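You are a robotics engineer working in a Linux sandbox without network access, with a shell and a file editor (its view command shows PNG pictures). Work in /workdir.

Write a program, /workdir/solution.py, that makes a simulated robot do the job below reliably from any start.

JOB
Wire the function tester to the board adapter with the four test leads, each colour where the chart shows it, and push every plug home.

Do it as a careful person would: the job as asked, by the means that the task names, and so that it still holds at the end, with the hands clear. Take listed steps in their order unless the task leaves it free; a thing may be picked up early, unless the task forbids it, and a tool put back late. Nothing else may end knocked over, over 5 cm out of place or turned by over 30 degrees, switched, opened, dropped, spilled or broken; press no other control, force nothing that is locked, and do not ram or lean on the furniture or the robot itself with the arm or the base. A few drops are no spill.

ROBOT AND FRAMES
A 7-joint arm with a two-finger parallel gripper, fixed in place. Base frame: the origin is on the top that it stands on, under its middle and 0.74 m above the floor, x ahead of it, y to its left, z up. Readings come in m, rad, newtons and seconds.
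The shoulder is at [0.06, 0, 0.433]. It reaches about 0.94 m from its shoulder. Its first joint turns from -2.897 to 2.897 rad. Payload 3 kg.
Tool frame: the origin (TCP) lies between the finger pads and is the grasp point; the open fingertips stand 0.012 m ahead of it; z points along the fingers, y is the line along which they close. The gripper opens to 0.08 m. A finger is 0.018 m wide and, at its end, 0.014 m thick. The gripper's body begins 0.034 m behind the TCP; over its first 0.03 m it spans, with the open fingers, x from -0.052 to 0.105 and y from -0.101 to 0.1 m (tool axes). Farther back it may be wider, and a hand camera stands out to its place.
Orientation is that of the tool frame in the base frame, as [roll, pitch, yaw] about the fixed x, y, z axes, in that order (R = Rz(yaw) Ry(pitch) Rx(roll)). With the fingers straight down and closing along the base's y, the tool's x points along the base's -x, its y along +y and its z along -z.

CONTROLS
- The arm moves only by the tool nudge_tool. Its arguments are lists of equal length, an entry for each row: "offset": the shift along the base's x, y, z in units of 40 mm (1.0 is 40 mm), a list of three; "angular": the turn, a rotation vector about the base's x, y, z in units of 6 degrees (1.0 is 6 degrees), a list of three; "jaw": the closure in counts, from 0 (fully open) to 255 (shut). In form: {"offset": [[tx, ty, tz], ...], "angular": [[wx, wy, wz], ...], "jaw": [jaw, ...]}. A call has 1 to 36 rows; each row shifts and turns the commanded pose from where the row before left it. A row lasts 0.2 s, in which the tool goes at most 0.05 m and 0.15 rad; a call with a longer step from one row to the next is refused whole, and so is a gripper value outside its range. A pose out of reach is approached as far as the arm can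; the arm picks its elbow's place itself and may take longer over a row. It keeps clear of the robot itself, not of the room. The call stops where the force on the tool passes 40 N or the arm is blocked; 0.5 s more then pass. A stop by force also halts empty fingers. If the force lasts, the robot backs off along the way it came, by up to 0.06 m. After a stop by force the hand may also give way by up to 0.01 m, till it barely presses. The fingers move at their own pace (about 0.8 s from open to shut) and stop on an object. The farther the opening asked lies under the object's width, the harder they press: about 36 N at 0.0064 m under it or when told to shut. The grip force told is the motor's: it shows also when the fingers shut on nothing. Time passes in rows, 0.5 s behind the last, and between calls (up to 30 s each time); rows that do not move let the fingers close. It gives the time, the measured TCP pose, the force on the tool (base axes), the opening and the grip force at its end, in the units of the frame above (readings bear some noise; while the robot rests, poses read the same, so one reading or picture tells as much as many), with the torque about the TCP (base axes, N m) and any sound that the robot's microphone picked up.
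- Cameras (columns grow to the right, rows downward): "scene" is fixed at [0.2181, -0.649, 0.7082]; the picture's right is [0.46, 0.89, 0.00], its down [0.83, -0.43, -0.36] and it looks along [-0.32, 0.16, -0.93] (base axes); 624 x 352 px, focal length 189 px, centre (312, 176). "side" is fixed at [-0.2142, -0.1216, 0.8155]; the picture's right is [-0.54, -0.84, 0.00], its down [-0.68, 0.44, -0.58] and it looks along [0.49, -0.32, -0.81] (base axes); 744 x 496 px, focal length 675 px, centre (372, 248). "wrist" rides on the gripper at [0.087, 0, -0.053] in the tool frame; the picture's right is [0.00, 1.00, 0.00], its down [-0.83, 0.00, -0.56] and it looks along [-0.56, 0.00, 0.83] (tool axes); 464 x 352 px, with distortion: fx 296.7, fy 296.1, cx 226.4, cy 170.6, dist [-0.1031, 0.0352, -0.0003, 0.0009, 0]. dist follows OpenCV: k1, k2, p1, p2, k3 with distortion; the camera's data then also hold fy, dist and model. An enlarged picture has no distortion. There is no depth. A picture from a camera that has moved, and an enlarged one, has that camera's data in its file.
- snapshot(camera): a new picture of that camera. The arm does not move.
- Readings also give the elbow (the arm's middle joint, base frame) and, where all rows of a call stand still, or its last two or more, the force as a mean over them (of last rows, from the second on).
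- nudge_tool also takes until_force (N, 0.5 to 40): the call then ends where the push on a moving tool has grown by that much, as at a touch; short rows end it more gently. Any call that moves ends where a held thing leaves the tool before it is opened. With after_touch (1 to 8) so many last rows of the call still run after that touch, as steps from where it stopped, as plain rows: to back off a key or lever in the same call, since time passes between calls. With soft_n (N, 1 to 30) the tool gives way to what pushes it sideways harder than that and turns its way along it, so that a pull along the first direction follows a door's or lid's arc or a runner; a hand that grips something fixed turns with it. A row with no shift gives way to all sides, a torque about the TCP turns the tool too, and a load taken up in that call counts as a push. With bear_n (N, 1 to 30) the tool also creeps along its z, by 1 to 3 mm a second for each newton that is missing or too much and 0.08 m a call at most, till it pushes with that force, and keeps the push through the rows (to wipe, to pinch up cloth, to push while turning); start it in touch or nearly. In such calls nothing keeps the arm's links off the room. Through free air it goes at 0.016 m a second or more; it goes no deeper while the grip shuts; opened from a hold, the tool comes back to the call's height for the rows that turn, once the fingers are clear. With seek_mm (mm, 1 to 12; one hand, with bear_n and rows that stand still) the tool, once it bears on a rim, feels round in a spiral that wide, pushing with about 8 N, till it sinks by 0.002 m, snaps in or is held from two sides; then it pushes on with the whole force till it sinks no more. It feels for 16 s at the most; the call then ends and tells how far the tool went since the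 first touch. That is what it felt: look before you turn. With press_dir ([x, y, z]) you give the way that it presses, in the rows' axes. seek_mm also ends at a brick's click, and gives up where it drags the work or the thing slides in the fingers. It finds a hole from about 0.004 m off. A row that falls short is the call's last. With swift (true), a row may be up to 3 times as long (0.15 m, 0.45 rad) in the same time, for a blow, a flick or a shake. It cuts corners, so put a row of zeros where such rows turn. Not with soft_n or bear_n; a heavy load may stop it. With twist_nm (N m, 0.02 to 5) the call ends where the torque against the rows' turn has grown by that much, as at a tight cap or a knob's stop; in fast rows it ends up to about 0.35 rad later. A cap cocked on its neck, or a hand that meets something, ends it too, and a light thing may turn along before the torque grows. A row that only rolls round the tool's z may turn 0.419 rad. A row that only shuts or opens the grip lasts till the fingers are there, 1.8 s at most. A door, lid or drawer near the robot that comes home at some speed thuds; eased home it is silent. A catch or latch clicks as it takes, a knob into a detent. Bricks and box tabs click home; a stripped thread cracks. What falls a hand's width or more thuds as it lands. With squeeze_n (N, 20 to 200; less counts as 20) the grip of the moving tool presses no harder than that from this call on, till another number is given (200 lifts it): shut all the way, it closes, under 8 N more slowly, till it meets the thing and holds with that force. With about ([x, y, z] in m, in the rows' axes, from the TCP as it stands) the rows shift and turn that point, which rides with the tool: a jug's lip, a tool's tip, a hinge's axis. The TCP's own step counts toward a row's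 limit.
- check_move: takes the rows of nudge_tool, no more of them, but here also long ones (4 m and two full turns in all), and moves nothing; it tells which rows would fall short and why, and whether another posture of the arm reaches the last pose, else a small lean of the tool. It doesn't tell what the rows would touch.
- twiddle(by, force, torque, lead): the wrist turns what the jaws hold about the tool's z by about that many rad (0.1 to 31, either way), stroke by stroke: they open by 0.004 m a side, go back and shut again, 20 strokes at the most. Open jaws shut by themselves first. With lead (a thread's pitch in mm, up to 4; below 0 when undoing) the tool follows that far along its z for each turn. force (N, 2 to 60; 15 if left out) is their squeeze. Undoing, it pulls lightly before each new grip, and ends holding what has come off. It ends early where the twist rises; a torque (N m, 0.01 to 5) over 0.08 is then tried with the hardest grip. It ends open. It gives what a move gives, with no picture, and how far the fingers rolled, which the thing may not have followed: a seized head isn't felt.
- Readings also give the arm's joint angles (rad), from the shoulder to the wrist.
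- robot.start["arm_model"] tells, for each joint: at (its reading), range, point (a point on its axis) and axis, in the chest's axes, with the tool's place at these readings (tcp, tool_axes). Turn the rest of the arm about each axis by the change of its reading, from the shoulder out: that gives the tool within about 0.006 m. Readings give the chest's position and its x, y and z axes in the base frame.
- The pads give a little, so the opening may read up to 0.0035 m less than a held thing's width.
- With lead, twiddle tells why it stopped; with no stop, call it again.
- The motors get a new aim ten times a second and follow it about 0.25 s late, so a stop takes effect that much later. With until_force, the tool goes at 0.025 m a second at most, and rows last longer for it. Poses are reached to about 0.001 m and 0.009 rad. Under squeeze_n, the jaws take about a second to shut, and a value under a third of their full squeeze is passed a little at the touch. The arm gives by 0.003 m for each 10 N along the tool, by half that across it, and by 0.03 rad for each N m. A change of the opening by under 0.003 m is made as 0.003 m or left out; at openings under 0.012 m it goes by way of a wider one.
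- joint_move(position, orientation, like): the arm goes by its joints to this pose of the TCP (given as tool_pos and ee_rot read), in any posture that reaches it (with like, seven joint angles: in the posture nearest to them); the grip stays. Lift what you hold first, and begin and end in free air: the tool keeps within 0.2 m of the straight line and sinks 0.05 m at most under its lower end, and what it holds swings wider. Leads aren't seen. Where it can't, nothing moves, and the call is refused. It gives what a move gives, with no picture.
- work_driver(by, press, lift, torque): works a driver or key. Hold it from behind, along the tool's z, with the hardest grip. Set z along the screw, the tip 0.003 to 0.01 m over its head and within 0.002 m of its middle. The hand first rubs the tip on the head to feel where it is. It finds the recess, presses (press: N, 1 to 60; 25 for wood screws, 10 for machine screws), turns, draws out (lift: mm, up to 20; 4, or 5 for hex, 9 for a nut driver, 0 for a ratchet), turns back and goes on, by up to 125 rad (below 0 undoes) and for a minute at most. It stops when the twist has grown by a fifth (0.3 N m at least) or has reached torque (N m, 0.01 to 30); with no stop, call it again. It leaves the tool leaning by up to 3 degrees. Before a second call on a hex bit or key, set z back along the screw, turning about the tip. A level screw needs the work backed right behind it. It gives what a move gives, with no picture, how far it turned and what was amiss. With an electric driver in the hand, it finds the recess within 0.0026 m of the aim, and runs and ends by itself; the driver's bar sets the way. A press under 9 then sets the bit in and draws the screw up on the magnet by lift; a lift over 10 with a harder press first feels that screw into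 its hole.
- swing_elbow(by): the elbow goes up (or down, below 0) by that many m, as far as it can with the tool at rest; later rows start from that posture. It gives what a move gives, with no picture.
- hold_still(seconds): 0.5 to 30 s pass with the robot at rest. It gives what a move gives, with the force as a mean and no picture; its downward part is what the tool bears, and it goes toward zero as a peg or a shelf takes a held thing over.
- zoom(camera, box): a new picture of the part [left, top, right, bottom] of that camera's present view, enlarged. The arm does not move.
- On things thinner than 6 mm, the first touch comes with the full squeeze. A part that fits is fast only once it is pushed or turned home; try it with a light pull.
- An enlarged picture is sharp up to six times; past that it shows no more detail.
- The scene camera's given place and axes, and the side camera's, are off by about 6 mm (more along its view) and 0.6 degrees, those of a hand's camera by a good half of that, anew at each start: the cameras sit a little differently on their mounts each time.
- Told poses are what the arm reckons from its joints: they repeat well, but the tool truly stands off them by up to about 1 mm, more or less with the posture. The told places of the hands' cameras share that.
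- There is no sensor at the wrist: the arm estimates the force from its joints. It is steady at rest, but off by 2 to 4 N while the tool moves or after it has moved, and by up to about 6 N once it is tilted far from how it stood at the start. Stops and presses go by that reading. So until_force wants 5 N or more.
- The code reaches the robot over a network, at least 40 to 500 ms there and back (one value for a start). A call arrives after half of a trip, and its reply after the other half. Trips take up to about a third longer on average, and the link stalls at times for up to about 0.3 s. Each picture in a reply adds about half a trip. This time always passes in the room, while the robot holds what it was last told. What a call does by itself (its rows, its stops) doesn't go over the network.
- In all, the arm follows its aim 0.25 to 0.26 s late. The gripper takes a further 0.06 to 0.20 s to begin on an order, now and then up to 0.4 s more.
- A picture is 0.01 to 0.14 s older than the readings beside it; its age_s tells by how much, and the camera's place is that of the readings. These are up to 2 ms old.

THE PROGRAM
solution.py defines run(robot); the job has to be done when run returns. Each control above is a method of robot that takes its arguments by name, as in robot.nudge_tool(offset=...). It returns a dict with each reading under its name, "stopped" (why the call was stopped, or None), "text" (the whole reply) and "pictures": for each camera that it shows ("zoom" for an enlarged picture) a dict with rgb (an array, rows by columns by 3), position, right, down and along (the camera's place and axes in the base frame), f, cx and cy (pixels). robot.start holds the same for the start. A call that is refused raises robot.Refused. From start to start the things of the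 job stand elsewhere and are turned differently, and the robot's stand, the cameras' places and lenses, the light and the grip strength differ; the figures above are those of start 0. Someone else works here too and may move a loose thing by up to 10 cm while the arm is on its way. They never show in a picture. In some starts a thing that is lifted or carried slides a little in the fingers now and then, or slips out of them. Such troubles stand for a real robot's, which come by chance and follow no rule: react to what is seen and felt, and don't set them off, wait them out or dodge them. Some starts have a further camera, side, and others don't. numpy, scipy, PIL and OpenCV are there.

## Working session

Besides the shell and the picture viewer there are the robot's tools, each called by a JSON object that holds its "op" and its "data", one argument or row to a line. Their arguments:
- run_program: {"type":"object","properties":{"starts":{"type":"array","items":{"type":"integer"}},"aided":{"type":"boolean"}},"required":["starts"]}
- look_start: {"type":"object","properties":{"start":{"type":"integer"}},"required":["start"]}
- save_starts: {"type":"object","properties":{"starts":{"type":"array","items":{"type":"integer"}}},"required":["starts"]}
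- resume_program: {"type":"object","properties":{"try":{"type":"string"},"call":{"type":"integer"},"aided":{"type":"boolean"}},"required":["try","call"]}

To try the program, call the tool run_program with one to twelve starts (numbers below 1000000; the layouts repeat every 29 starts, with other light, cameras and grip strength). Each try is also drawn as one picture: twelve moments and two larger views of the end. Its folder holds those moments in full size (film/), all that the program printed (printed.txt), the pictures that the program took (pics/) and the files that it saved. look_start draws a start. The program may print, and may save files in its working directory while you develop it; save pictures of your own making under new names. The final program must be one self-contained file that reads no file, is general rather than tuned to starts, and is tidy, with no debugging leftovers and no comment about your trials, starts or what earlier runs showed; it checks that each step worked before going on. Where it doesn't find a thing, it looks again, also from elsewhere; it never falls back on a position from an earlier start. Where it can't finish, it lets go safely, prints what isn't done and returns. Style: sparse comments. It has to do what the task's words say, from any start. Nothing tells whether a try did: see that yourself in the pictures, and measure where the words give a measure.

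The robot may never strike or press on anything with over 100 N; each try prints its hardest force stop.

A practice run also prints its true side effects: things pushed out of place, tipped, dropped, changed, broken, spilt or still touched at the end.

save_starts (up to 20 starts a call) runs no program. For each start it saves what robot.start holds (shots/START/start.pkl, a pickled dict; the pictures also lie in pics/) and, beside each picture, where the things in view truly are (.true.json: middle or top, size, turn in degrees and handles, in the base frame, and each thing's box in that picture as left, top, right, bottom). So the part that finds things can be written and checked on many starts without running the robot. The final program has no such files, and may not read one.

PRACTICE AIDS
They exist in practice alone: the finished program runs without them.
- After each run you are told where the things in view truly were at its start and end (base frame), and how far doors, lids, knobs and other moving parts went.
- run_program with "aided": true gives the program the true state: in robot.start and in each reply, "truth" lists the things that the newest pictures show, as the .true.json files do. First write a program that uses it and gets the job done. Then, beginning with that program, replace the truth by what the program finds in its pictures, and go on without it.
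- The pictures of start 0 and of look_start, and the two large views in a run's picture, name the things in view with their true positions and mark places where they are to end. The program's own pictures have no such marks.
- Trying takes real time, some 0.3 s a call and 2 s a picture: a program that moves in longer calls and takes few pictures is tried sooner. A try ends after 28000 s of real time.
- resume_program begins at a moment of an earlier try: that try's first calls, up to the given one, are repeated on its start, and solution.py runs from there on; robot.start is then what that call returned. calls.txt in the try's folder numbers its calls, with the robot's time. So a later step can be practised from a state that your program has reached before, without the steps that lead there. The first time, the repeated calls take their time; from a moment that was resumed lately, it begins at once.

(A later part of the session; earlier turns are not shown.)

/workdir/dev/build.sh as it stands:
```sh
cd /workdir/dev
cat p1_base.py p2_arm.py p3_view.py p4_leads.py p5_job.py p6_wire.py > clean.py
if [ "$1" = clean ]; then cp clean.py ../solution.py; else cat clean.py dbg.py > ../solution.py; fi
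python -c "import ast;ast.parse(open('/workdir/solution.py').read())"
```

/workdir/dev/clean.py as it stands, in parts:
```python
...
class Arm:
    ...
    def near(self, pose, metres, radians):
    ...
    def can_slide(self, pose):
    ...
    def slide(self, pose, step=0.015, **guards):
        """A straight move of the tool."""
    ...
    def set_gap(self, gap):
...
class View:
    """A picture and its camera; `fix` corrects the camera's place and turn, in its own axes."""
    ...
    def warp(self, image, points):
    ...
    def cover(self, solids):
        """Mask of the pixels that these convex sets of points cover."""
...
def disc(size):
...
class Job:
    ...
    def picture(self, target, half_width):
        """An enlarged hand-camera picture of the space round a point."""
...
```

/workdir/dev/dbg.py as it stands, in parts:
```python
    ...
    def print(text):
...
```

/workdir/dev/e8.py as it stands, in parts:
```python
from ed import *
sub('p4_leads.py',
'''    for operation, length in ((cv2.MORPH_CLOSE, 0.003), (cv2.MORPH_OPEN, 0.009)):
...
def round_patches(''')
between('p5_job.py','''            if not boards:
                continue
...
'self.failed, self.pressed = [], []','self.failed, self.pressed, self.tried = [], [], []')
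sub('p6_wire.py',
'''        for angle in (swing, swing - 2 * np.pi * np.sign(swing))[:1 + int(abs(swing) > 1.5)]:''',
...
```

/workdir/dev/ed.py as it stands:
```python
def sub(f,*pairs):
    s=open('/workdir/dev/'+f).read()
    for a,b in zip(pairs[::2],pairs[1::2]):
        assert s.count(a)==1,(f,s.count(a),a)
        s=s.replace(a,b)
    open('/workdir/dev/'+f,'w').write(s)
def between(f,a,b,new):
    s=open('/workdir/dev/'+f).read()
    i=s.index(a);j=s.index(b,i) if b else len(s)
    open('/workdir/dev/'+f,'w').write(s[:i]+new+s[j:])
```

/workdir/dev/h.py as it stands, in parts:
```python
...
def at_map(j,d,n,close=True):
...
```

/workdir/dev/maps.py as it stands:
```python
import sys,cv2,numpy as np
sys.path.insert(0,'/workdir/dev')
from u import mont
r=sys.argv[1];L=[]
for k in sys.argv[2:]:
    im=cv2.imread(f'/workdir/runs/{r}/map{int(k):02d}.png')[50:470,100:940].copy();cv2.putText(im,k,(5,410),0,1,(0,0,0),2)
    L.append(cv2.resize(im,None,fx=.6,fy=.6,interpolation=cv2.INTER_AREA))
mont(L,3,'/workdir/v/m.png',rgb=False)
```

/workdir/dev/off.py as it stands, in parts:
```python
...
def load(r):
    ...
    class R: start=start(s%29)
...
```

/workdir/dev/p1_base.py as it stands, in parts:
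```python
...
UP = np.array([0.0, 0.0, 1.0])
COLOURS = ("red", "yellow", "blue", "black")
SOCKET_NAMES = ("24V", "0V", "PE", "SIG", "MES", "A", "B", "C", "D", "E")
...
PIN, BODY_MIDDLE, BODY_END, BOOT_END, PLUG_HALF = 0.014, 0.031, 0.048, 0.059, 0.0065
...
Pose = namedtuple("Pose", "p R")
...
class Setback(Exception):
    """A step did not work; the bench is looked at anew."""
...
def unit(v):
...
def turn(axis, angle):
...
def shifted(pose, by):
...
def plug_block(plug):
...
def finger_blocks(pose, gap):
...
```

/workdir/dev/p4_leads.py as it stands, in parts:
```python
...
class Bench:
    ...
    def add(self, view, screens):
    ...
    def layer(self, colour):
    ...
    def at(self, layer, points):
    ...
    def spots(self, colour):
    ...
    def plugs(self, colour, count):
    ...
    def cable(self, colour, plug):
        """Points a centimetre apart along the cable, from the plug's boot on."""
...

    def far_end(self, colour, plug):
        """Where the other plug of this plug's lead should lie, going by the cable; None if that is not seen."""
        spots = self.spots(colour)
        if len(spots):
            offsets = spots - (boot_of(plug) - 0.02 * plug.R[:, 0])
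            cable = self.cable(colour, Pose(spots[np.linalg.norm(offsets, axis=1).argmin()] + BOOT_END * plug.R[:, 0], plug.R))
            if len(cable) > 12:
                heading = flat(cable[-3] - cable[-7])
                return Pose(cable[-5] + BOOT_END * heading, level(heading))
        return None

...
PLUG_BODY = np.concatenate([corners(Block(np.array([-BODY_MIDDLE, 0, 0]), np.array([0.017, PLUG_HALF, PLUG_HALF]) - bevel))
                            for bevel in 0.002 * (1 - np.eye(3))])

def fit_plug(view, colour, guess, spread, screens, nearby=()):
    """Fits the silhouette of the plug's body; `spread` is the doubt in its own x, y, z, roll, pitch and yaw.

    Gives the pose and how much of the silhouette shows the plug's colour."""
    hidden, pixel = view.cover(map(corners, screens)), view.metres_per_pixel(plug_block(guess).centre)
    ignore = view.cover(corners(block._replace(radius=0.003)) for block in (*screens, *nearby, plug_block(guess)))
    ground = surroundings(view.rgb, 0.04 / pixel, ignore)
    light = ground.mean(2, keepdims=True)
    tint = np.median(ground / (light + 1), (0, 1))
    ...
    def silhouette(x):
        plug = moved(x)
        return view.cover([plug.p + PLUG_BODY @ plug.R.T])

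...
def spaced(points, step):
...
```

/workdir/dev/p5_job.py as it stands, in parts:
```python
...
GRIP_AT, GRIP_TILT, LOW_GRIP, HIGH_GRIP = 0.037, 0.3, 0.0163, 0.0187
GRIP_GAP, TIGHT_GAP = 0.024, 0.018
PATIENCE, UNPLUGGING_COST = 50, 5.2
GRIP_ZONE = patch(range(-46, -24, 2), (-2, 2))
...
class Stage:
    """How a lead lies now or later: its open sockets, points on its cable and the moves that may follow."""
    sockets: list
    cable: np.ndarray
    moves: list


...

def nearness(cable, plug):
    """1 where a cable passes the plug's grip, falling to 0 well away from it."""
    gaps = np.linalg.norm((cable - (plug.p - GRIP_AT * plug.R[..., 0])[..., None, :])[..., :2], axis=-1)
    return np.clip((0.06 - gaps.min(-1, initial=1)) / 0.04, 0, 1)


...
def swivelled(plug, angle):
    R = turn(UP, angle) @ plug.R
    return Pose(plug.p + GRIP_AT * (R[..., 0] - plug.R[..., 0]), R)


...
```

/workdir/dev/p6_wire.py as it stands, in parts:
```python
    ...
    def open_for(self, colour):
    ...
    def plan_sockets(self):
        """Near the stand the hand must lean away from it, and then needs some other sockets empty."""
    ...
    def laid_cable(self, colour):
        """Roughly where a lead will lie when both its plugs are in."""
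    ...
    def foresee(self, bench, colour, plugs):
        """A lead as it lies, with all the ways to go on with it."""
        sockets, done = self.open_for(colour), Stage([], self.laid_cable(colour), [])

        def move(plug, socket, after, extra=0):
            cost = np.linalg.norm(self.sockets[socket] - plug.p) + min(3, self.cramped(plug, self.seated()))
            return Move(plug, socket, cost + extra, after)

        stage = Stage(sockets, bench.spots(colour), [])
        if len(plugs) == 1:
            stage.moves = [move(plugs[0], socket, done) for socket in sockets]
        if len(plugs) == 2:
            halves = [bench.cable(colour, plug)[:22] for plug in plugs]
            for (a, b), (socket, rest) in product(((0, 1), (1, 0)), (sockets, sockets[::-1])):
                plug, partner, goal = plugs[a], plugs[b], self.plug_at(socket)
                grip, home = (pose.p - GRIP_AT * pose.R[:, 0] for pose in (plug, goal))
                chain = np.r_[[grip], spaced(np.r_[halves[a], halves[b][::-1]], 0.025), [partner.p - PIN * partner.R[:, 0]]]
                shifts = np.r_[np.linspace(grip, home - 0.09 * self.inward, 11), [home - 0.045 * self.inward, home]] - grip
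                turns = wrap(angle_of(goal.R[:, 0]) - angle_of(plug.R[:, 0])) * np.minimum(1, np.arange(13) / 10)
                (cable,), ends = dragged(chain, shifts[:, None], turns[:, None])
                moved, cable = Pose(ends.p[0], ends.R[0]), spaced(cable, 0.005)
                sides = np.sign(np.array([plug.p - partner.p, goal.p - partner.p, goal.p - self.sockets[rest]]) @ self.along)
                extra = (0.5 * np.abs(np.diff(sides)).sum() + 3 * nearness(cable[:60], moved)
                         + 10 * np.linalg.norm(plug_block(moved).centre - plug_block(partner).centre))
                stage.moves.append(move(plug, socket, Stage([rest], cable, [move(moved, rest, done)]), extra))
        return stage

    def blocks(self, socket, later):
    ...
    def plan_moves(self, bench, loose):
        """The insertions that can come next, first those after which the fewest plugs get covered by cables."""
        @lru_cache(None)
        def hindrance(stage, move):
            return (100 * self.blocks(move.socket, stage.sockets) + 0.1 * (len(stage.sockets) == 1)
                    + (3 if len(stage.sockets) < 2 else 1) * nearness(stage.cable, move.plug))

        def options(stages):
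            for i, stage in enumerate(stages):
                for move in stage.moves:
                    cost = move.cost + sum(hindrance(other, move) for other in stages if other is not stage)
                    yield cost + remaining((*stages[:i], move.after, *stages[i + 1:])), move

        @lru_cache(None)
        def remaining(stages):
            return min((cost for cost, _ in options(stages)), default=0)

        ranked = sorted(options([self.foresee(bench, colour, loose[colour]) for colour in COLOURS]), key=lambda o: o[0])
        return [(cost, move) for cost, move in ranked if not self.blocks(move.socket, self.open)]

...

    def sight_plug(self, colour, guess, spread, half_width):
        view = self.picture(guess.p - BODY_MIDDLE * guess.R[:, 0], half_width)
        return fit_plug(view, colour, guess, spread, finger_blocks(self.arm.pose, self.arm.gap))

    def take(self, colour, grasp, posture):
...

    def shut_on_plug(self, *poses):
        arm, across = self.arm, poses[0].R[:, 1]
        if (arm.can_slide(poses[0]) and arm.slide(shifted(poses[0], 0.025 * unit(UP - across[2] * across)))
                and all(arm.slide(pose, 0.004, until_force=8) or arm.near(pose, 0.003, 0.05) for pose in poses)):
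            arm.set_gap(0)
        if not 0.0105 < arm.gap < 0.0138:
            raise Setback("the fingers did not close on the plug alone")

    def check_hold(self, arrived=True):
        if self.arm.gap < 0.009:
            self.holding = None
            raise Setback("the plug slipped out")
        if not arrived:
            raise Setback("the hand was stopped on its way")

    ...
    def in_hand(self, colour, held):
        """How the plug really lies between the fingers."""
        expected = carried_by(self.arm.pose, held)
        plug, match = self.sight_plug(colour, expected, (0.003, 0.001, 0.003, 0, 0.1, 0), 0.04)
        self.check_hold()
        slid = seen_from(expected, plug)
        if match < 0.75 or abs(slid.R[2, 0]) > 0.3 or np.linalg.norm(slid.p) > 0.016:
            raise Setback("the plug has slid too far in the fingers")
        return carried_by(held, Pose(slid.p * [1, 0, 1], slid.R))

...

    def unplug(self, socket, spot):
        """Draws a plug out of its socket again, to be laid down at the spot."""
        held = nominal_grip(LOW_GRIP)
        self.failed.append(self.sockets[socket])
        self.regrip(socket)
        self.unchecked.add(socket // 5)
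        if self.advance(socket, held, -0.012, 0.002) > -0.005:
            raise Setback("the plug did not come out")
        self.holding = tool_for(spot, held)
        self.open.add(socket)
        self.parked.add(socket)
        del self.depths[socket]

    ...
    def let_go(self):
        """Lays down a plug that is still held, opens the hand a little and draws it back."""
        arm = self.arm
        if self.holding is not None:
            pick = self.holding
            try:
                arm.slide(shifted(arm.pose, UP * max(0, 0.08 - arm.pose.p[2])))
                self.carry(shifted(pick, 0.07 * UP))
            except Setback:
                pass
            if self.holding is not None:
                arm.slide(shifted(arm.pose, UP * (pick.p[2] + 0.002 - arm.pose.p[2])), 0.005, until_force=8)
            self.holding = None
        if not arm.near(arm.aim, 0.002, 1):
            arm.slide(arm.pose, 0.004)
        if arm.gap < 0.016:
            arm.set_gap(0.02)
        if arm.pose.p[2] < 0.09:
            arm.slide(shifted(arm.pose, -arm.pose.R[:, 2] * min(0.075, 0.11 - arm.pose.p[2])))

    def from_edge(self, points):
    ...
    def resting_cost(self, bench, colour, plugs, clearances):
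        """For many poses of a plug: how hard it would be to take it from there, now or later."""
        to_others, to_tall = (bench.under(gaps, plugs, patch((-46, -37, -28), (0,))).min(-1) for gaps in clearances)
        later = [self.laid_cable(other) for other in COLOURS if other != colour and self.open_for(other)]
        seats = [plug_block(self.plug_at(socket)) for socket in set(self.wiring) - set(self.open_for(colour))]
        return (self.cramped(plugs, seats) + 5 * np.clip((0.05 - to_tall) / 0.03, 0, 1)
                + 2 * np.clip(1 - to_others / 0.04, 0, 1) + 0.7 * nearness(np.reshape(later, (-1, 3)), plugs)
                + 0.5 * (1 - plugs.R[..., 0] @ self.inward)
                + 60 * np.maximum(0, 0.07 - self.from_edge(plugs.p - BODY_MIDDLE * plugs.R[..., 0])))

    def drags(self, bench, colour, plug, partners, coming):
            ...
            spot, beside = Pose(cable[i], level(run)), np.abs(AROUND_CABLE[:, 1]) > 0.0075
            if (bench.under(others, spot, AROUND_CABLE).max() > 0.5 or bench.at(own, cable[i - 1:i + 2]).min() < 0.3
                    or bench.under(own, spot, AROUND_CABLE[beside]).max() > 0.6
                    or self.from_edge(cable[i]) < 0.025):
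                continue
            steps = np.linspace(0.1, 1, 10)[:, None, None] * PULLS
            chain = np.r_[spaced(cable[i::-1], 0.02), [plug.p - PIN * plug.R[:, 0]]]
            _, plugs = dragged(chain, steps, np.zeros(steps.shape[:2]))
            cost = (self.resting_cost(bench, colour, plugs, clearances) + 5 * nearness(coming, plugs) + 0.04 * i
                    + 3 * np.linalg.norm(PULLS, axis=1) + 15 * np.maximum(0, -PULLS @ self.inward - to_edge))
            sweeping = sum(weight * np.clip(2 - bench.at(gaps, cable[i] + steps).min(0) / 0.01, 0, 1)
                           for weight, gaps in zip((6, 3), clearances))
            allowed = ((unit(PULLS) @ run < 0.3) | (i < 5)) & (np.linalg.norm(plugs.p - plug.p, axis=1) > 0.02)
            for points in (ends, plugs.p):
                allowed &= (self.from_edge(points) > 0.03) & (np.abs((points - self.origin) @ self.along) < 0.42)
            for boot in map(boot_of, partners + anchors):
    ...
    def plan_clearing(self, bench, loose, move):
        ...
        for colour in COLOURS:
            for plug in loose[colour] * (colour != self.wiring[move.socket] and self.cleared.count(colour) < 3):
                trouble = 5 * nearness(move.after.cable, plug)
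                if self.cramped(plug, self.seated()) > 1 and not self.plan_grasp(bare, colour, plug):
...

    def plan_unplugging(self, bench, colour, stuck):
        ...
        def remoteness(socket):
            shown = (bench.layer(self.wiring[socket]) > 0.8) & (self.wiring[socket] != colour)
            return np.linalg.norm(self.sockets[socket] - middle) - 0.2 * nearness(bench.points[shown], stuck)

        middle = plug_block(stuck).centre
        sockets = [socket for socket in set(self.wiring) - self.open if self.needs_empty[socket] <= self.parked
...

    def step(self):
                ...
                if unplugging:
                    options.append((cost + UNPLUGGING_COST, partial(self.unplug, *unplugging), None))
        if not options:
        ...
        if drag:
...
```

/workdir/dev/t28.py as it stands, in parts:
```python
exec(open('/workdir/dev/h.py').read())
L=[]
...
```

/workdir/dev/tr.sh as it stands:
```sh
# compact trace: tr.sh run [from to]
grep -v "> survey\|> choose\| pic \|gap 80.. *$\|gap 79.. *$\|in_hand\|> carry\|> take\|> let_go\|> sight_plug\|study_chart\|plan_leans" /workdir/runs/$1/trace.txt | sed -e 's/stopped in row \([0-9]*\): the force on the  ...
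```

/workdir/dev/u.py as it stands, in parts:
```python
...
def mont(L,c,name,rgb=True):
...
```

View /workdir/v/m.png

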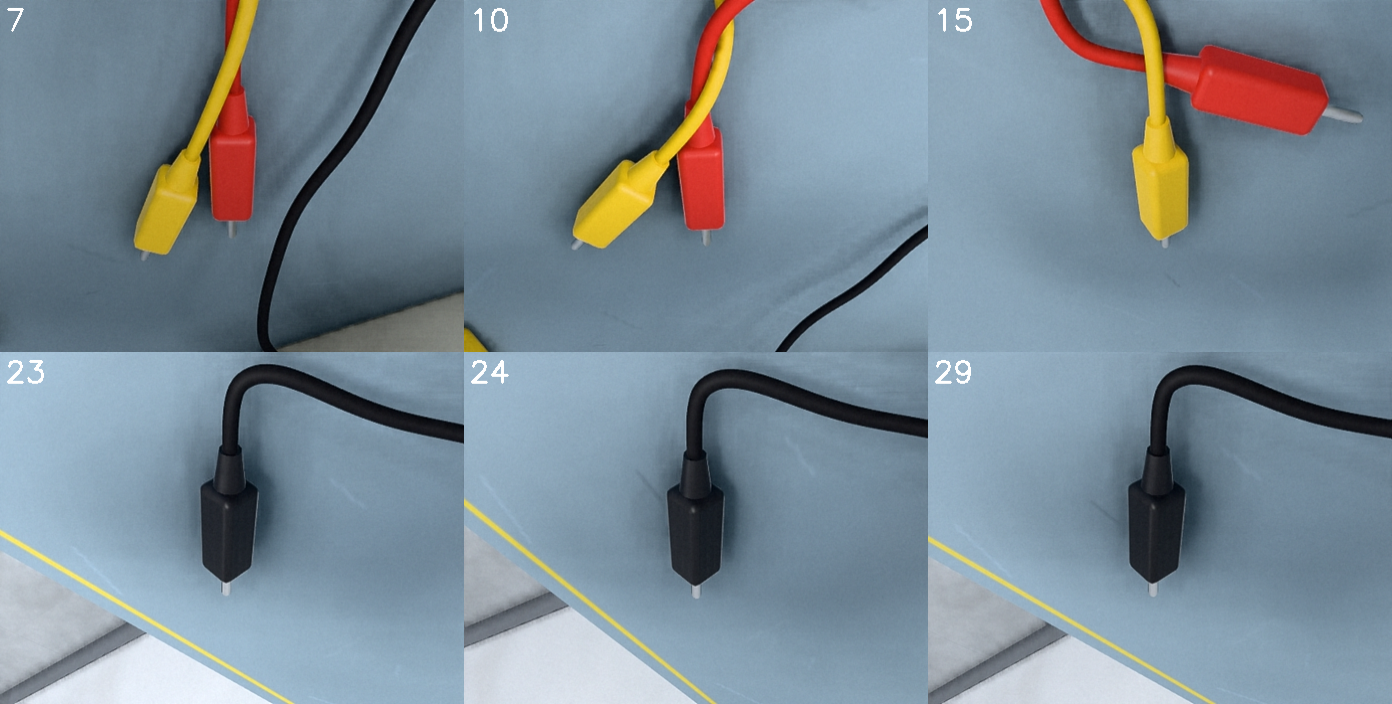

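```bash
cd /workdir/dev; python - <<'E'
from ed import *
between('p6_wire.py','    def shut_on_plug(self','    def check_hold','''    def shut_on_plug(self, *poses):
        arm, across = self.arm, poses[0].R[:, 1]
        if not (arm.can_slide(poses[0]) and arm.slide(shifted(poses[0], 0.025 * unit(UP - across[2] * across)))
                and all(arm.slide(pose, 0.004, until_force=8) or arm.near(pose, 0.003, 0.05) for pose in poses)):
            raise Setback("the fingers did not get round the plug")
        arm.set_gap(0)
        if not 0.0105 < arm.gap < 0.018:
            raise Setback("the fingers did not close on the plug alone")

''')
sub('p6_wire.py','''        if arm.gap < 0.016:
            arm.set_gap(0.02)
''','''        if arm.jaw == 255:
            arm.set_gap(max(0.02, arm.gap + 0.006))
''','''    def sight_plug(self, colour, guess, spread, half_width):
        view = self.picture(guess.p - BODY_MIDDLE * guess.R[:, 0], half_width)
        return fit_plug(view, colour, guess, spread, finger_blocks(self.arm.pose, self.arm.gap))
''','''    def sight_plug(self, colour, guess, spread, half_width, roll=0.0):
        view = self.picture(guess.p - BODY_MIDDLE * guess.R[:, 0], half_width)
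        return fit_plug(view, colour, guess, spread, finger_blocks(self.arm.pose, self.arm.gap), roll=roll)
''','''        plug, match = self.sight_plug(colour, expected, (0.003, 0.001, 0.003, 0, 0.1, 0), 0.04)
''','''        # A twisted cable may stand its plug on edge, and the fingers then hold it by its edges.
        roll = np.interp(self.arm.gap, (0.0128, 0.0162, 0.0173), (0, 0.45, np.pi / 4))
        plug, match = self.sight_plug(colour, expected, (0.003, 0.001, 0.003, 0, 0.1, 0), 0.04, roll)
''')
sub('p4_leads.py','screens, nearby=()):','screens, nearby=(), roll=0.0):','view.cover([plug.p + PLUG_BODY @ plug.R.T])','view.cover([plug.p + PLUG_BODY @ (plug.R @ turn([1, 0, 0], roll)).T])')
E
python t14.py 022_start61 22 23 26 28; sh ev.sh 022_start66 200 | sed 's/depths.*//' | paste -sd'|';  sh tr.sh 022_start66 1 4000 150 | grep -B7 "did not close" | cut -c1-140
```

```text
map 22 {6}
  red [0.123, -0.191] ->6 cost 4.24 grasp [0.0, 0.018, 0.0, 0.0, 5.5] CLEAR [None] None 0s drag 8.1 at [0.027, -0.141] by [0.035, 0.035]
map 23 {8, 6}
  red [0.099, -0.199] ->6 cost 5.72 grasp [0.0, 0.018, 0.0, 0.0, 5.5] CLEAR [None] None 0s drag None
  black [0.034, -0.308] ->8 cost 6.13 grasp [0.0, 0.024, 0.0, 0.0, 0.0] CLEAR [None] None 0s
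map 26 {8, 6}
  red [0.103, -0.199] ->6 cost 5.71 grasp [0.0, 0.018, 0.0, 0.0, 5.5] CLEAR [None] None 0s drag None
  black [0.057, -0.305] ->8 cost 6.03 grasp [0.0, 0.024, 0.0, 0.0, 0.0] CLEAR [None] None 0s
map 28 {8, 6}
  red [0.116, -0.168] ->6 cost 4.86 grasp [0.0, 0.024, 0.0, 0.0, 3.0] CLEAR [None] None 0s drag None
  black [0.069, -0.299] ->8 cost 6.20 grasp [0.0, 0.024, 0.0, 0.0, 0.0] CLEAR [None] None 0s
| 1 con5 182,-198 0 | 2 con9 84,-418 0.2 ! the fingers did not close on the plug alone | 3 con9 84,-418 0.2 h20.3 0.024,0,-0.03,0 ! the fingers did not close on the plug alone | 4 drag 161,-425 by 0.046,-0.019 0 | 5 drag 153,-386 by 0.2,0.0 0 CLEARING red | 6 drag 343,-401 by 0.029,0.069 0 CLEARING red | 7 con4 76,-528 0 | 8 con9 128,-438 0 | 9 con6 76,-274 0 | 10 con8 133,-595 0 | 11 con1 165,-632 0 | 12 con0 291,-432 0 | 13 con3 195,-63 0.2 
> look_closely 
 < look_closely P[84.6, -418.6]
> connect (9,(P[84.6, -418.6],0.2,P[-32.5, 0.0, 20.3],0.024,0,0,0),[-0.586, 0.646, -0.599, 2.525, 0.371, 0.181, 1.555])
 #94 t169 [ 66.6 -421.4 159.8] F [1.5 0.3 0. ] gap 30.0 
 < sight_plug (P[83.1, -420.2],0.9571)
 #100 t177 [ 120.6 -422.6 41.2] F [-0.4 -0.7 1.8] gap 30.0 
 #101 t180 {'uf': 8} [ 120.5 -423.1 27.2] F [ 0.7 -0.3 2.4] gap 30.0 STOP6 
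 ! the fingers did not close on the plug alone [-0.75 0.819 -0.419 2.424 0.44 0.066 1.501]
--
> look_closely 
 < look_closely P[84.6, -418.6]
> connect (9,(P[84.6, -418.6],0.2,P[-32.5, 0.0, 20.3],0.024,0,-0.03,0),[-0.595, 0.642, -0.595, 2.526, 0.349, 0.178, 1.571])
 #116 t203 [ 64.8 -421.7 159.8] F [ 1.1 -1.6 2.6] gap 30.0 
 < sight_plug (P[83.1, -420.1],0.9564)
 #122 t211 [ 120.5 -421.9 40.9] F [-1.6 2. 2.4] gap 30.0 
 #123 t213 {'uf': 8} [ 120.3 -422.8 27.1] F [-0.8 -0.1 2.6] gap 30.0 STOP6 
 ! the fingers did not close on the plug alone [-0.744 0.82 -0.424 2.426 0.429 0.065 1.51 ]
```

```bash
cd /workdir/dev; python - <<'E'
from ed import *
sub('p5_job.py','PATIENCE, UNPLUGGING_COST = 50, 5.2','PATIENCE, UNPLUGGING_COST = 50, 6')
sub('p6_wire.py','''            shown = (bench.layer(self.wiring[socket]) > 0.8) & (self.wiring[socket] != colour)
            return np.linalg.norm(self.sockets[socket] - middle) - 0.2 * nearness(bench.points[shown], stuck)
''','''            shown = (bench.layer(self.wiring[socket]) > 0.8) & (self.wiring[socket] != colour)
            gap = np.linalg.norm(bench.points[shown] - middle, axis=1).min(initial=0.05)
            return np.linalg.norm(self.sockets[socket] - middle) + 5 * gap + 0.05 * self.tried.count(socket)
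''','''    def unplug(self, socket, spot):
        """Draws a plug out of its socket again, to be laid down at the spot."""
''','''    def unplug(self, socket, spot, freed):
        """Draws a plug out again, to lie at the spot till the lead of the freed colour is in."""
''','''        self.parked.add(socket)
''','''        self.parked = (self.parked - set(self.open_for(freed))) | {socket}
''','partial(self.unplug, *unplugging)','partial(self.unplug, *unplugging, colour)')
E
python maps.py 022_start59 1 2 3 4 5 6 7 8 9 10 11 12; cp ../v/m.png ../v/m21.png;  python maps.py 022_start62 1 2 3 4 5 6 7 8 9
```

```text
(no output)
```

View /workdir/v/m21.png

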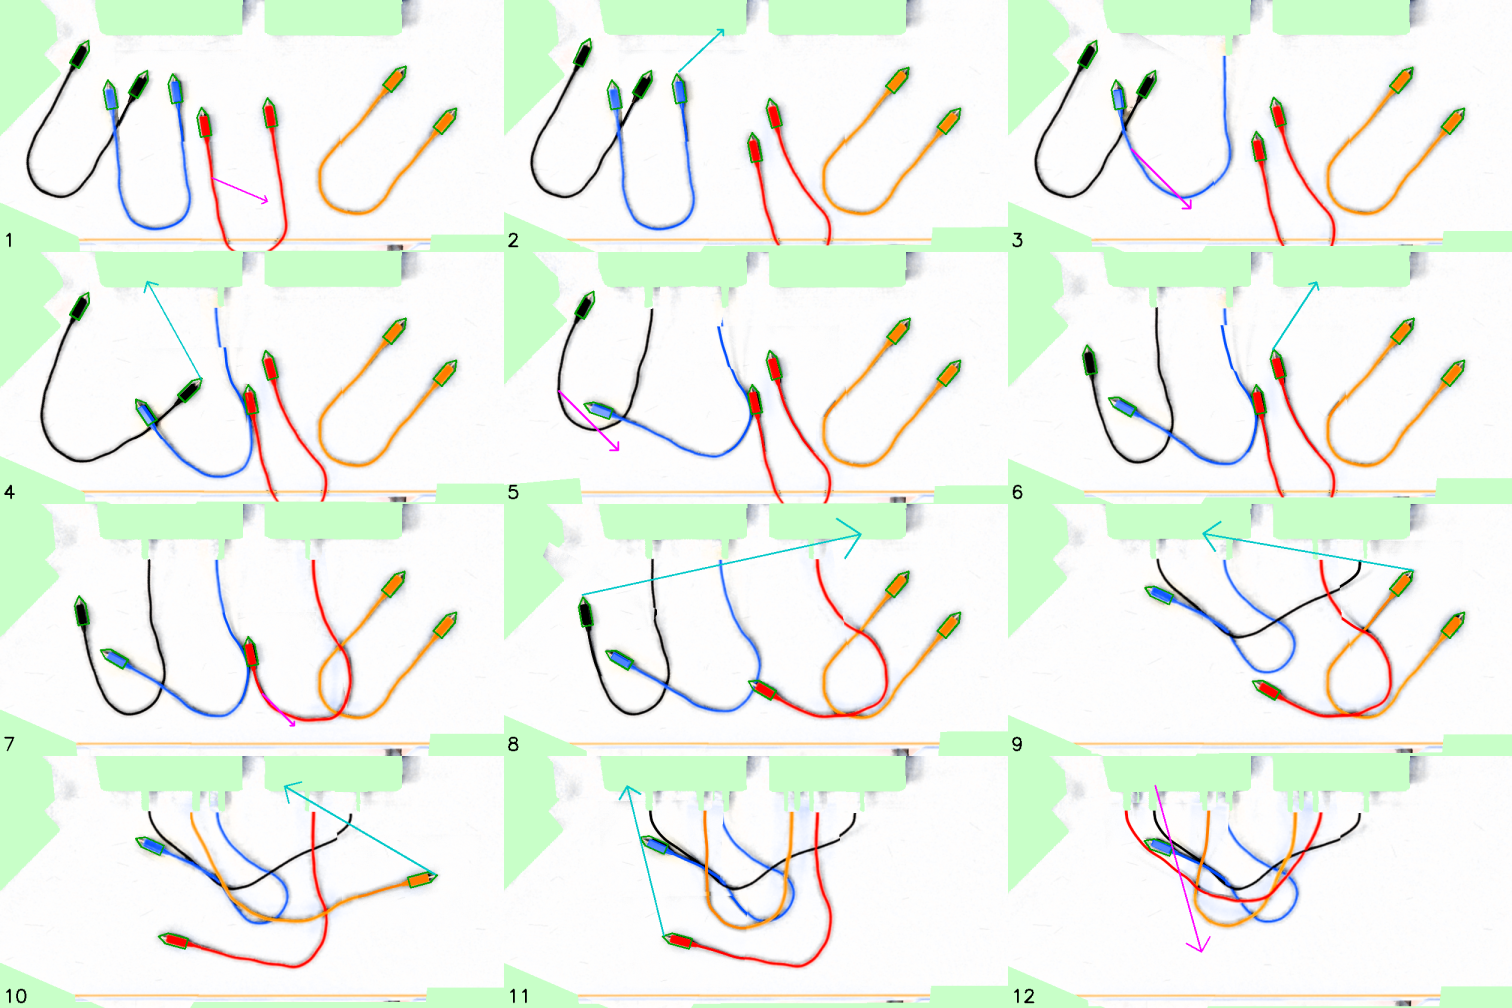

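View /workdir/v/m.png

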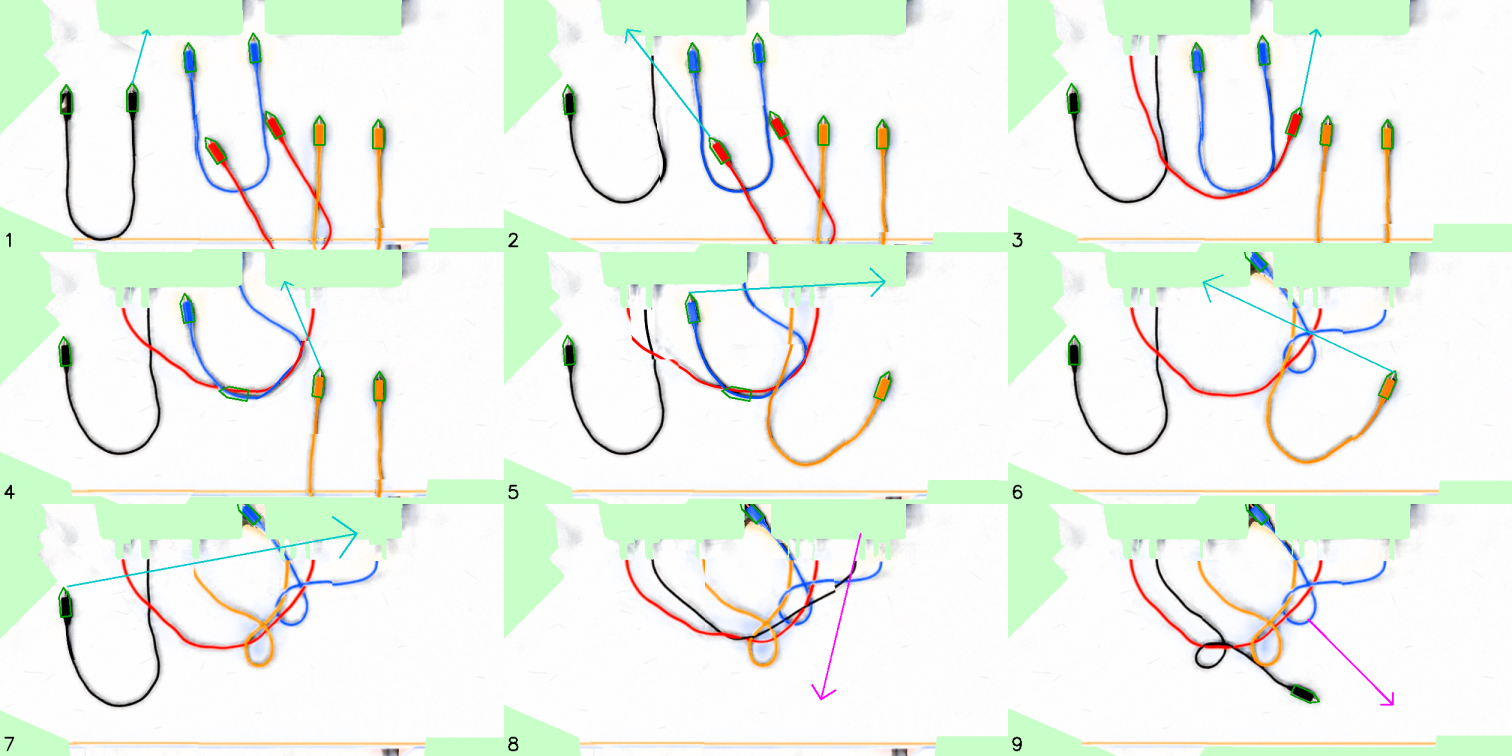

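```bash
cd /workdir/dev; python - <<'E'
from ed import *
sub('p4_leads.py','    def far_end(self','''    def crossings(self, colour, plugs):
        """For each other colour, the places where that lead lies on top of the cable of these plugs."""
        trace = np.concatenate([spaced(self.cable(colour, plug)[:48 // len(plugs)], 0.001) for plug in plugs])
        own = self.at(cv2.dilate(self.layer(colour), disc(3)), trace)
        return {other: trace[self.at(self.layer(other), trace) > own + 0.3] for other in COLOURS if other != colour}

    def far_end(self''')
E
cat > t29.py <<'E'
exec(open('/workdir/dev/h.py').read())
L=[]
for spec in sys.argv[1:]:
    r,n=spec.split(':');n=int(n);j,d=load(r);b,loose=at_map(j,d,n,False)
    g=[e for e in d['log'] if e['stack'][-1:]==['survey'] and e['n']==n-1]
    im=np.zeros((600,1100,3),np.uint8);rng=np.full((600,1100),9.)
    for e in g:
        v=View(e['picture'],e['fix']);dist=np.linalg.norm(b.points-v.eye,axis=2);m=dist<rng;im[m]=v.warp(v.rgb,b.points)[m];rng[m]=dist[m]
    for c in COLOURS:
        if loose[c]:
            for o,P in b.crossings(c,loose[c]).items():
                for p in P[::4]: cv2.circle(im,tuple(int(x) for x in (p-b.corner)@b.axes*1000),11,dict(red=(255,0,0),yellow=(255,255,0),blue=(0,60,255),black=(0,0,0))[o],1)
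    im=im[190:510,200:860].copy();cv2.putText(im,spec[9:],(5,310),0,1,(255,255,255),2);L.append(cv2.resize(im,None,fx=1.15,fy=1.15))
mont(L,2,'/workdir/v/m.png')
E
python t29.py 021_start21:1 022_start61:1 022_start62:2 022_start59:8 021_start27:5 019_start12:1 019_start14:1 021_start54:1
```

```text
(no output)
```

View /workdir/v/m.png

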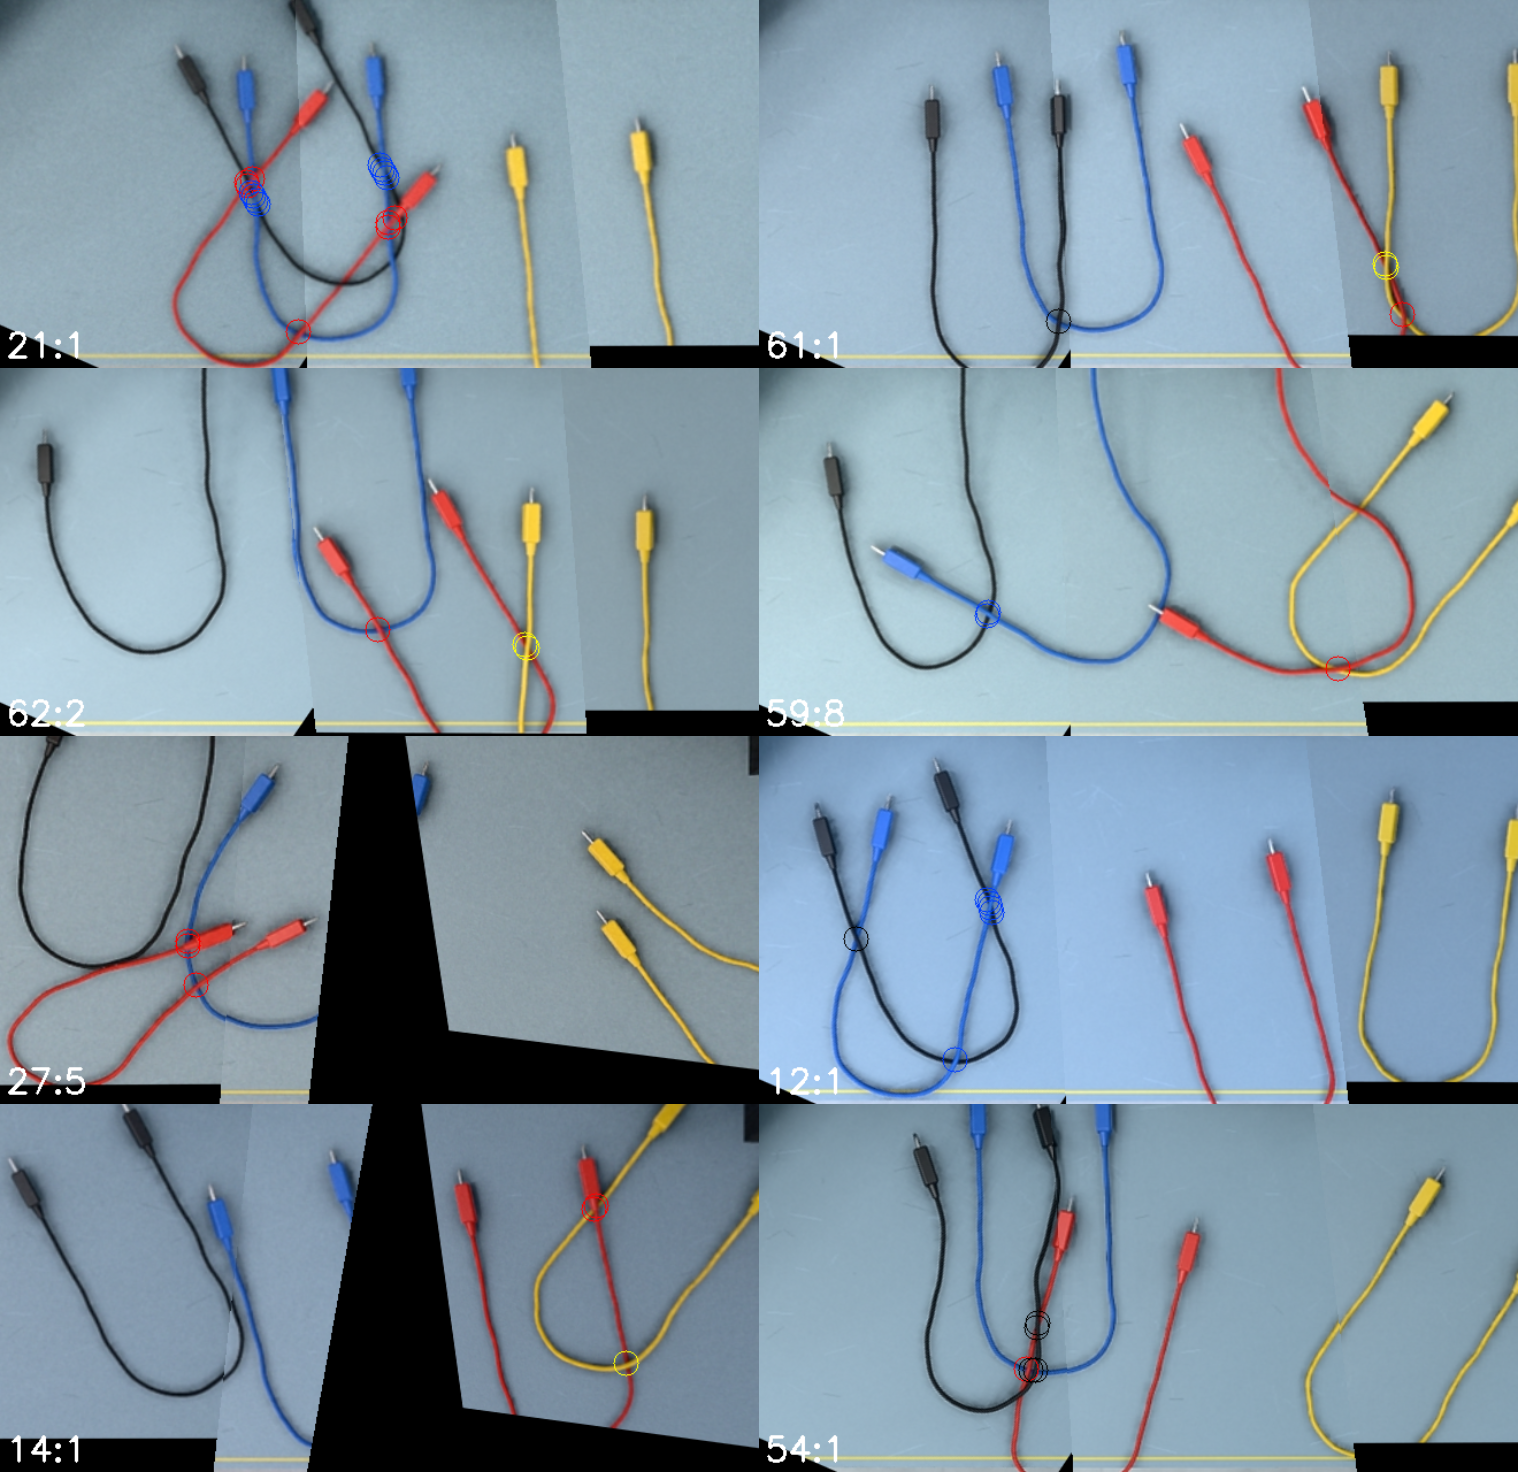

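```bash
cd /workdir/dev; python - <<'E'
from ed import *
sub('p5_job.py','''    """How a lead lies now or later: its open sockets, points on its cable and the moves that may follow."""
    sockets: list
''','''    """How a lead lies now or later: its open sockets, points on its cable and the moves that may follow."""
    colour: str
    sockets: list
''','''def nearness(cable, plug):
    """1 where a cable passes the plug's grip, falling to 0 well away from it."""
    gaps = np.linalg.norm((cable - (plug.p - GRIP_AT * plug.R[..., 0])[..., None, :])[..., :2], axis=-1)
''','''def grip_of(plug):
    return plug.p - GRIP_AT * plug.R[..., 0]


def nearness(cable, points):
    """1 where a cable passes a point, falling to 0 well away from it."""
    gaps = np.linalg.norm((cable - points[..., None, :])[..., :2], axis=-1)
''','Pose(plug.p + GRIP_AT * (R[..., 0] - plug.R[..., 0]), R)','Pose(grip_of(plug) + GRIP_AT * R[..., 0], R)')
sub('p6_wire.py','Stage([], self.laid_cable(colour), [])','Stage(colour, [], self.laid_cable(colour), [])',
'Stage(sockets, bench.spots(colour), [])','Stage(colour, sockets, bench.spots(colour), [])',
'grip, home = (pose.p - GRIP_AT * pose.R[:, 0] for pose in (plug, goal))','grip, home = grip_of(plug), grip_of(goal)',
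'3 * nearness(cable[:60], moved)','3 * nearness(cable[:60], grip_of(moved))',
'Stage([rest], cable, [move','Stage(colour, [rest], cable, [move',
'''        """The insertions that can come next, first those after which the fewest plugs get covered by cables."""
        @lru_cache(None)
        def hindrance(stage, move):
            return (100 * self.blocks(move.socket, stage.sockets) + 0.1 * (len(stage.sockets) == 1)
                    + (3 if len(stage.sockets) < 2 else 1) * nearness(stage.cable, move.plug))
''','''        """The insertions that can come next, first those by which the fewest plugs get covered or swept along."""
        crossings = {colour: bench.crossings(colour, plugs) for colour, plugs in loose.items() if plugs}

        @lru_cache(None)
        def hindrance(stage, move):
            under = crossings[move.after.colour][stage.colour]
            swept = (nearness(stage.cable, under) * (1 - nearness(move.after.cable, under))).max(initial=0)
            return (100 * self.blocks(move.socket, stage.sockets) + 0.1 * (len(stage.sockets) == 1)
                    + (3 if len(stage.sockets) < 2 else 1) * nearness(stage.cable, grip_of(move.plug))
                    + SWEPT * swept * bool(stage.sockets))
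''','nearness(np.reshape(later, (-1, 3)), plugs)','nearness(np.reshape(later, (-1, 3)), grip_of(plugs))',
'5 * nearness(coming, plugs) + 0.04 * i\n                    + 3 *','5 * nearness(coming, grip_of(plugs))\n                    + 0.04 * i + 3 *',
'nearness(move.after.cable, plug)','nearness(move.after.cable, grip_of(plug))',
'self.from_edge(plugs.p - BODY_MIDDLE * plugs.R[..., 0])','self.from_edge(grip_of(plugs))',
'middle = plug_block(stuck).centre','middle = grip_of(stuck)')
E
grep -n "GRIP_AT" p6_wire.py
cat > t30.py <<'E'
exec(open('/workdir/dev/h.py').read())
import inspect
for spec in sys.argv[1:]:
    r,n=spec.split(':');n=int(n);j,d=load(r);j.plan_sockets();b,loose=at_map(j,d,n,False)
    for SWEPT in (0,3):
        M=j.plan_moves(b,loose);seen=set();s=''
        for C,m in M:
            if id(m.plug) in seen: continue
            seen.add(id(m.plug));s+=f' | {j.wiring[m.socket]} u{(m.plug.p-j.origin)@j.along:.2f}>{SOCKET_NAMES[m.socket]} {C:.1f}'
            if len(seen)==5: break
        print(spec[9:],SWEPT,s)
E
python t30.py 021_start21:1 021_start21:2 022_start61:1 022_start61:5 022_start62:2 022_start59:1 022_start59:3 022_start59:8 021_start27:1 021_start27:5 019_start12:1 019_start14:1 021_start54:1
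```

```text
21:1 0  | yellow u0.10>A 12.5 | red u-0.06>24V 13.1 | blue u-0.14>E 14.0 | red u0.03>B 14.2 | black u-0.10>D 14.9
21:1 3  | red u-0.06>24V 14.3 | red u0.03>B 14.9 | yellow u0.10>A 15.9 | blue u-0.14>E 17.6 | black u-0.20>0V 17.7
21:2 0  | blue u-0.14>E 13.6 | red u-0.06>24V 14.0 | black u-0.10>D 14.9 | black u-0.20>D 15.4 | red u0.03>B 15.8
21:2 3  | red u-0.06>B 15.4 | blue u-0.14>E 17.0 | red u0.03>B 17.3 | black u-0.20>0V 20.2 | yellow u0.22>SIG 20.7
61:1 0  | blue u-0.15>MES 10.8 | black u-0.20>0V 11.1 | red u0.02>24V 11.2 | red u0.12>B 11.6 | yellow u0.20>A 12.2
61:1 3  | red u0.02>B 13.8 | red u0.12>B 14.1 | black u-0.20>0V 14.8 | black u-0.09>D 15.6 | yellow u0.20>A 16.2
61:5 0  | red u0.03>24V 10.4 | red u0.12>B 10.8 | yellow u0.20>SIG 13.8 | blue u0.00>E 14.4 | black u-0.05>D 14.6
61:5 3  | red u0.12>B 14.1 | red u0.03>B 15.7 | yellow u0.20>SIG 17.6 | black u-0.05>D 18.0 | yellow u0.31>A 20.3
62:2 0  | red u-0.08>24V 10.5 | red u0.02>B 10.9 | blue u0.00>E 11.9 | blue u-0.11>MES 12.6 | yellow u0.11>SIG 13.3
62:2 3  | red u0.02>B 13.9 | yellow u0.11>SIG 14.4 | red u-0.08>24V 15.3 | blue u-0.11>MES 17.6 | black u-0.31>D 18.8
59:1 0  | blue u-0.13>MES 13.0 | red u0.02>B 13.3 | yellow u0.26>SIG 13.6 | black u-0.17>0V 13.7 | red u-0.09>B 14.1
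59:1 3  | blue u-0.13>MES 13.0 | red u0.02>B 13.3 | yellow u0.26>SIG 13.6 | red u-0.09>B 14.1 | black u-0.17>0V 14.6
59:3 0  | black u-0.17>0V 13.9 | red u-0.01>24V 14.8 | red u0.02>B 15.4 | blue u-0.24>E 15.8 | black u-0.27>0V 15.8
59:3 3  | red u0.02>B 15.4 | blue u-0.24>E 15.8 | red u-0.01>B 16.3 | black u-0.17>0V 16.6 | yellow u0.25>SIG 16.9
59:8 0  | black u-0.29>D 6.2 | yellow u0.25>SIG 6.4 | red u-0.01>24V 8.6 | blue u-0.25>E 9.3 | yellow u0.34>SIG 10.7
59:8 3  | blue u-0.25>E 9.3 | red u-0.01>24V 9.9 | yellow u0.25>A 9.9 | black u-0.29>D 11.3 | yellow u0.34>SIG 14.7
27:1 0  | blue u0.02>E 14.0 | black u-0.18>0V 14.0 | blue u-0.09>MES 14.6 | yellow u0.07>A 15.0 | red u0.02>24V 17.1
27:1 3  | black u-0.18>0V 15.0 | yellow u0.07>A 16.5 | red u0.02>24V 18.0 | blue u-0.09>E 18.6 | yellow u0.16>A 19.5
27:5 0  | blue u0.02>E 11.3 | red u-0.07>24V 11.5 | yellow u0.17>SIG 11.6 | blue u-0.11>MES 11.8 | red u-0.13>24V 12.7
27:5 3  | red u-0.07>24V 15.2 | yellow u0.17>SIG 15.2 | blue u0.02>MES 16.3 | blue u-0.11>MES 17.4 | yellow u0.16>A 17.7
12:1 0  | blue u-0.13>MES 13.1 | red u0.09>B 13.2 | red u-0.01>24V 13.4 | black u-0.20>0V 13.8 | yellow u0.20>SIG 14.3
12:1 3  | blue u-0.13>MES 16.1 | red u0.09>B 16.2 | yellow u0.20>SIG 17.3 | red u-0.01>24V 18.1 | yellow u0.31>SIG 18.7
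14:1 0  | blue u-0.06>MES 18.2 | yellow u0.25>A 19.6 | black u-0.25>0V 19.8 | blue u-0.17>E 20.0 | red u0.05>24V 20.5
14:1 3  | blue u-0.06>MES 20.6 | black u-0.25>0V 22.2 | yellow u0.25>SIG 22.3 | blue u-0.17>E 23.2 | yellow u0.34>SIG 25.8
54:1 0  | red u0.03>B 13.6 | red u-0.08>24V 14.8 | black u-0.11>D 16.2 | yellow u0.25>A 16.2 | blue u-0.05>MES 16.3
54:1 3  | black u-0.11>D 17.2 | red u0.03>B 17.2 | black u-0.22>0V 19.0 | yellow u0.25>A 19.8 | red u-0.08>24V 20.3
```

```bash
cd /workdir/dev; python - <<'E'
from ed import *
sub('p6_wire.py','+ SWEPT * swept *','+ 3 * swept *')
E
sh build.sh
```

```text
(no output)
```

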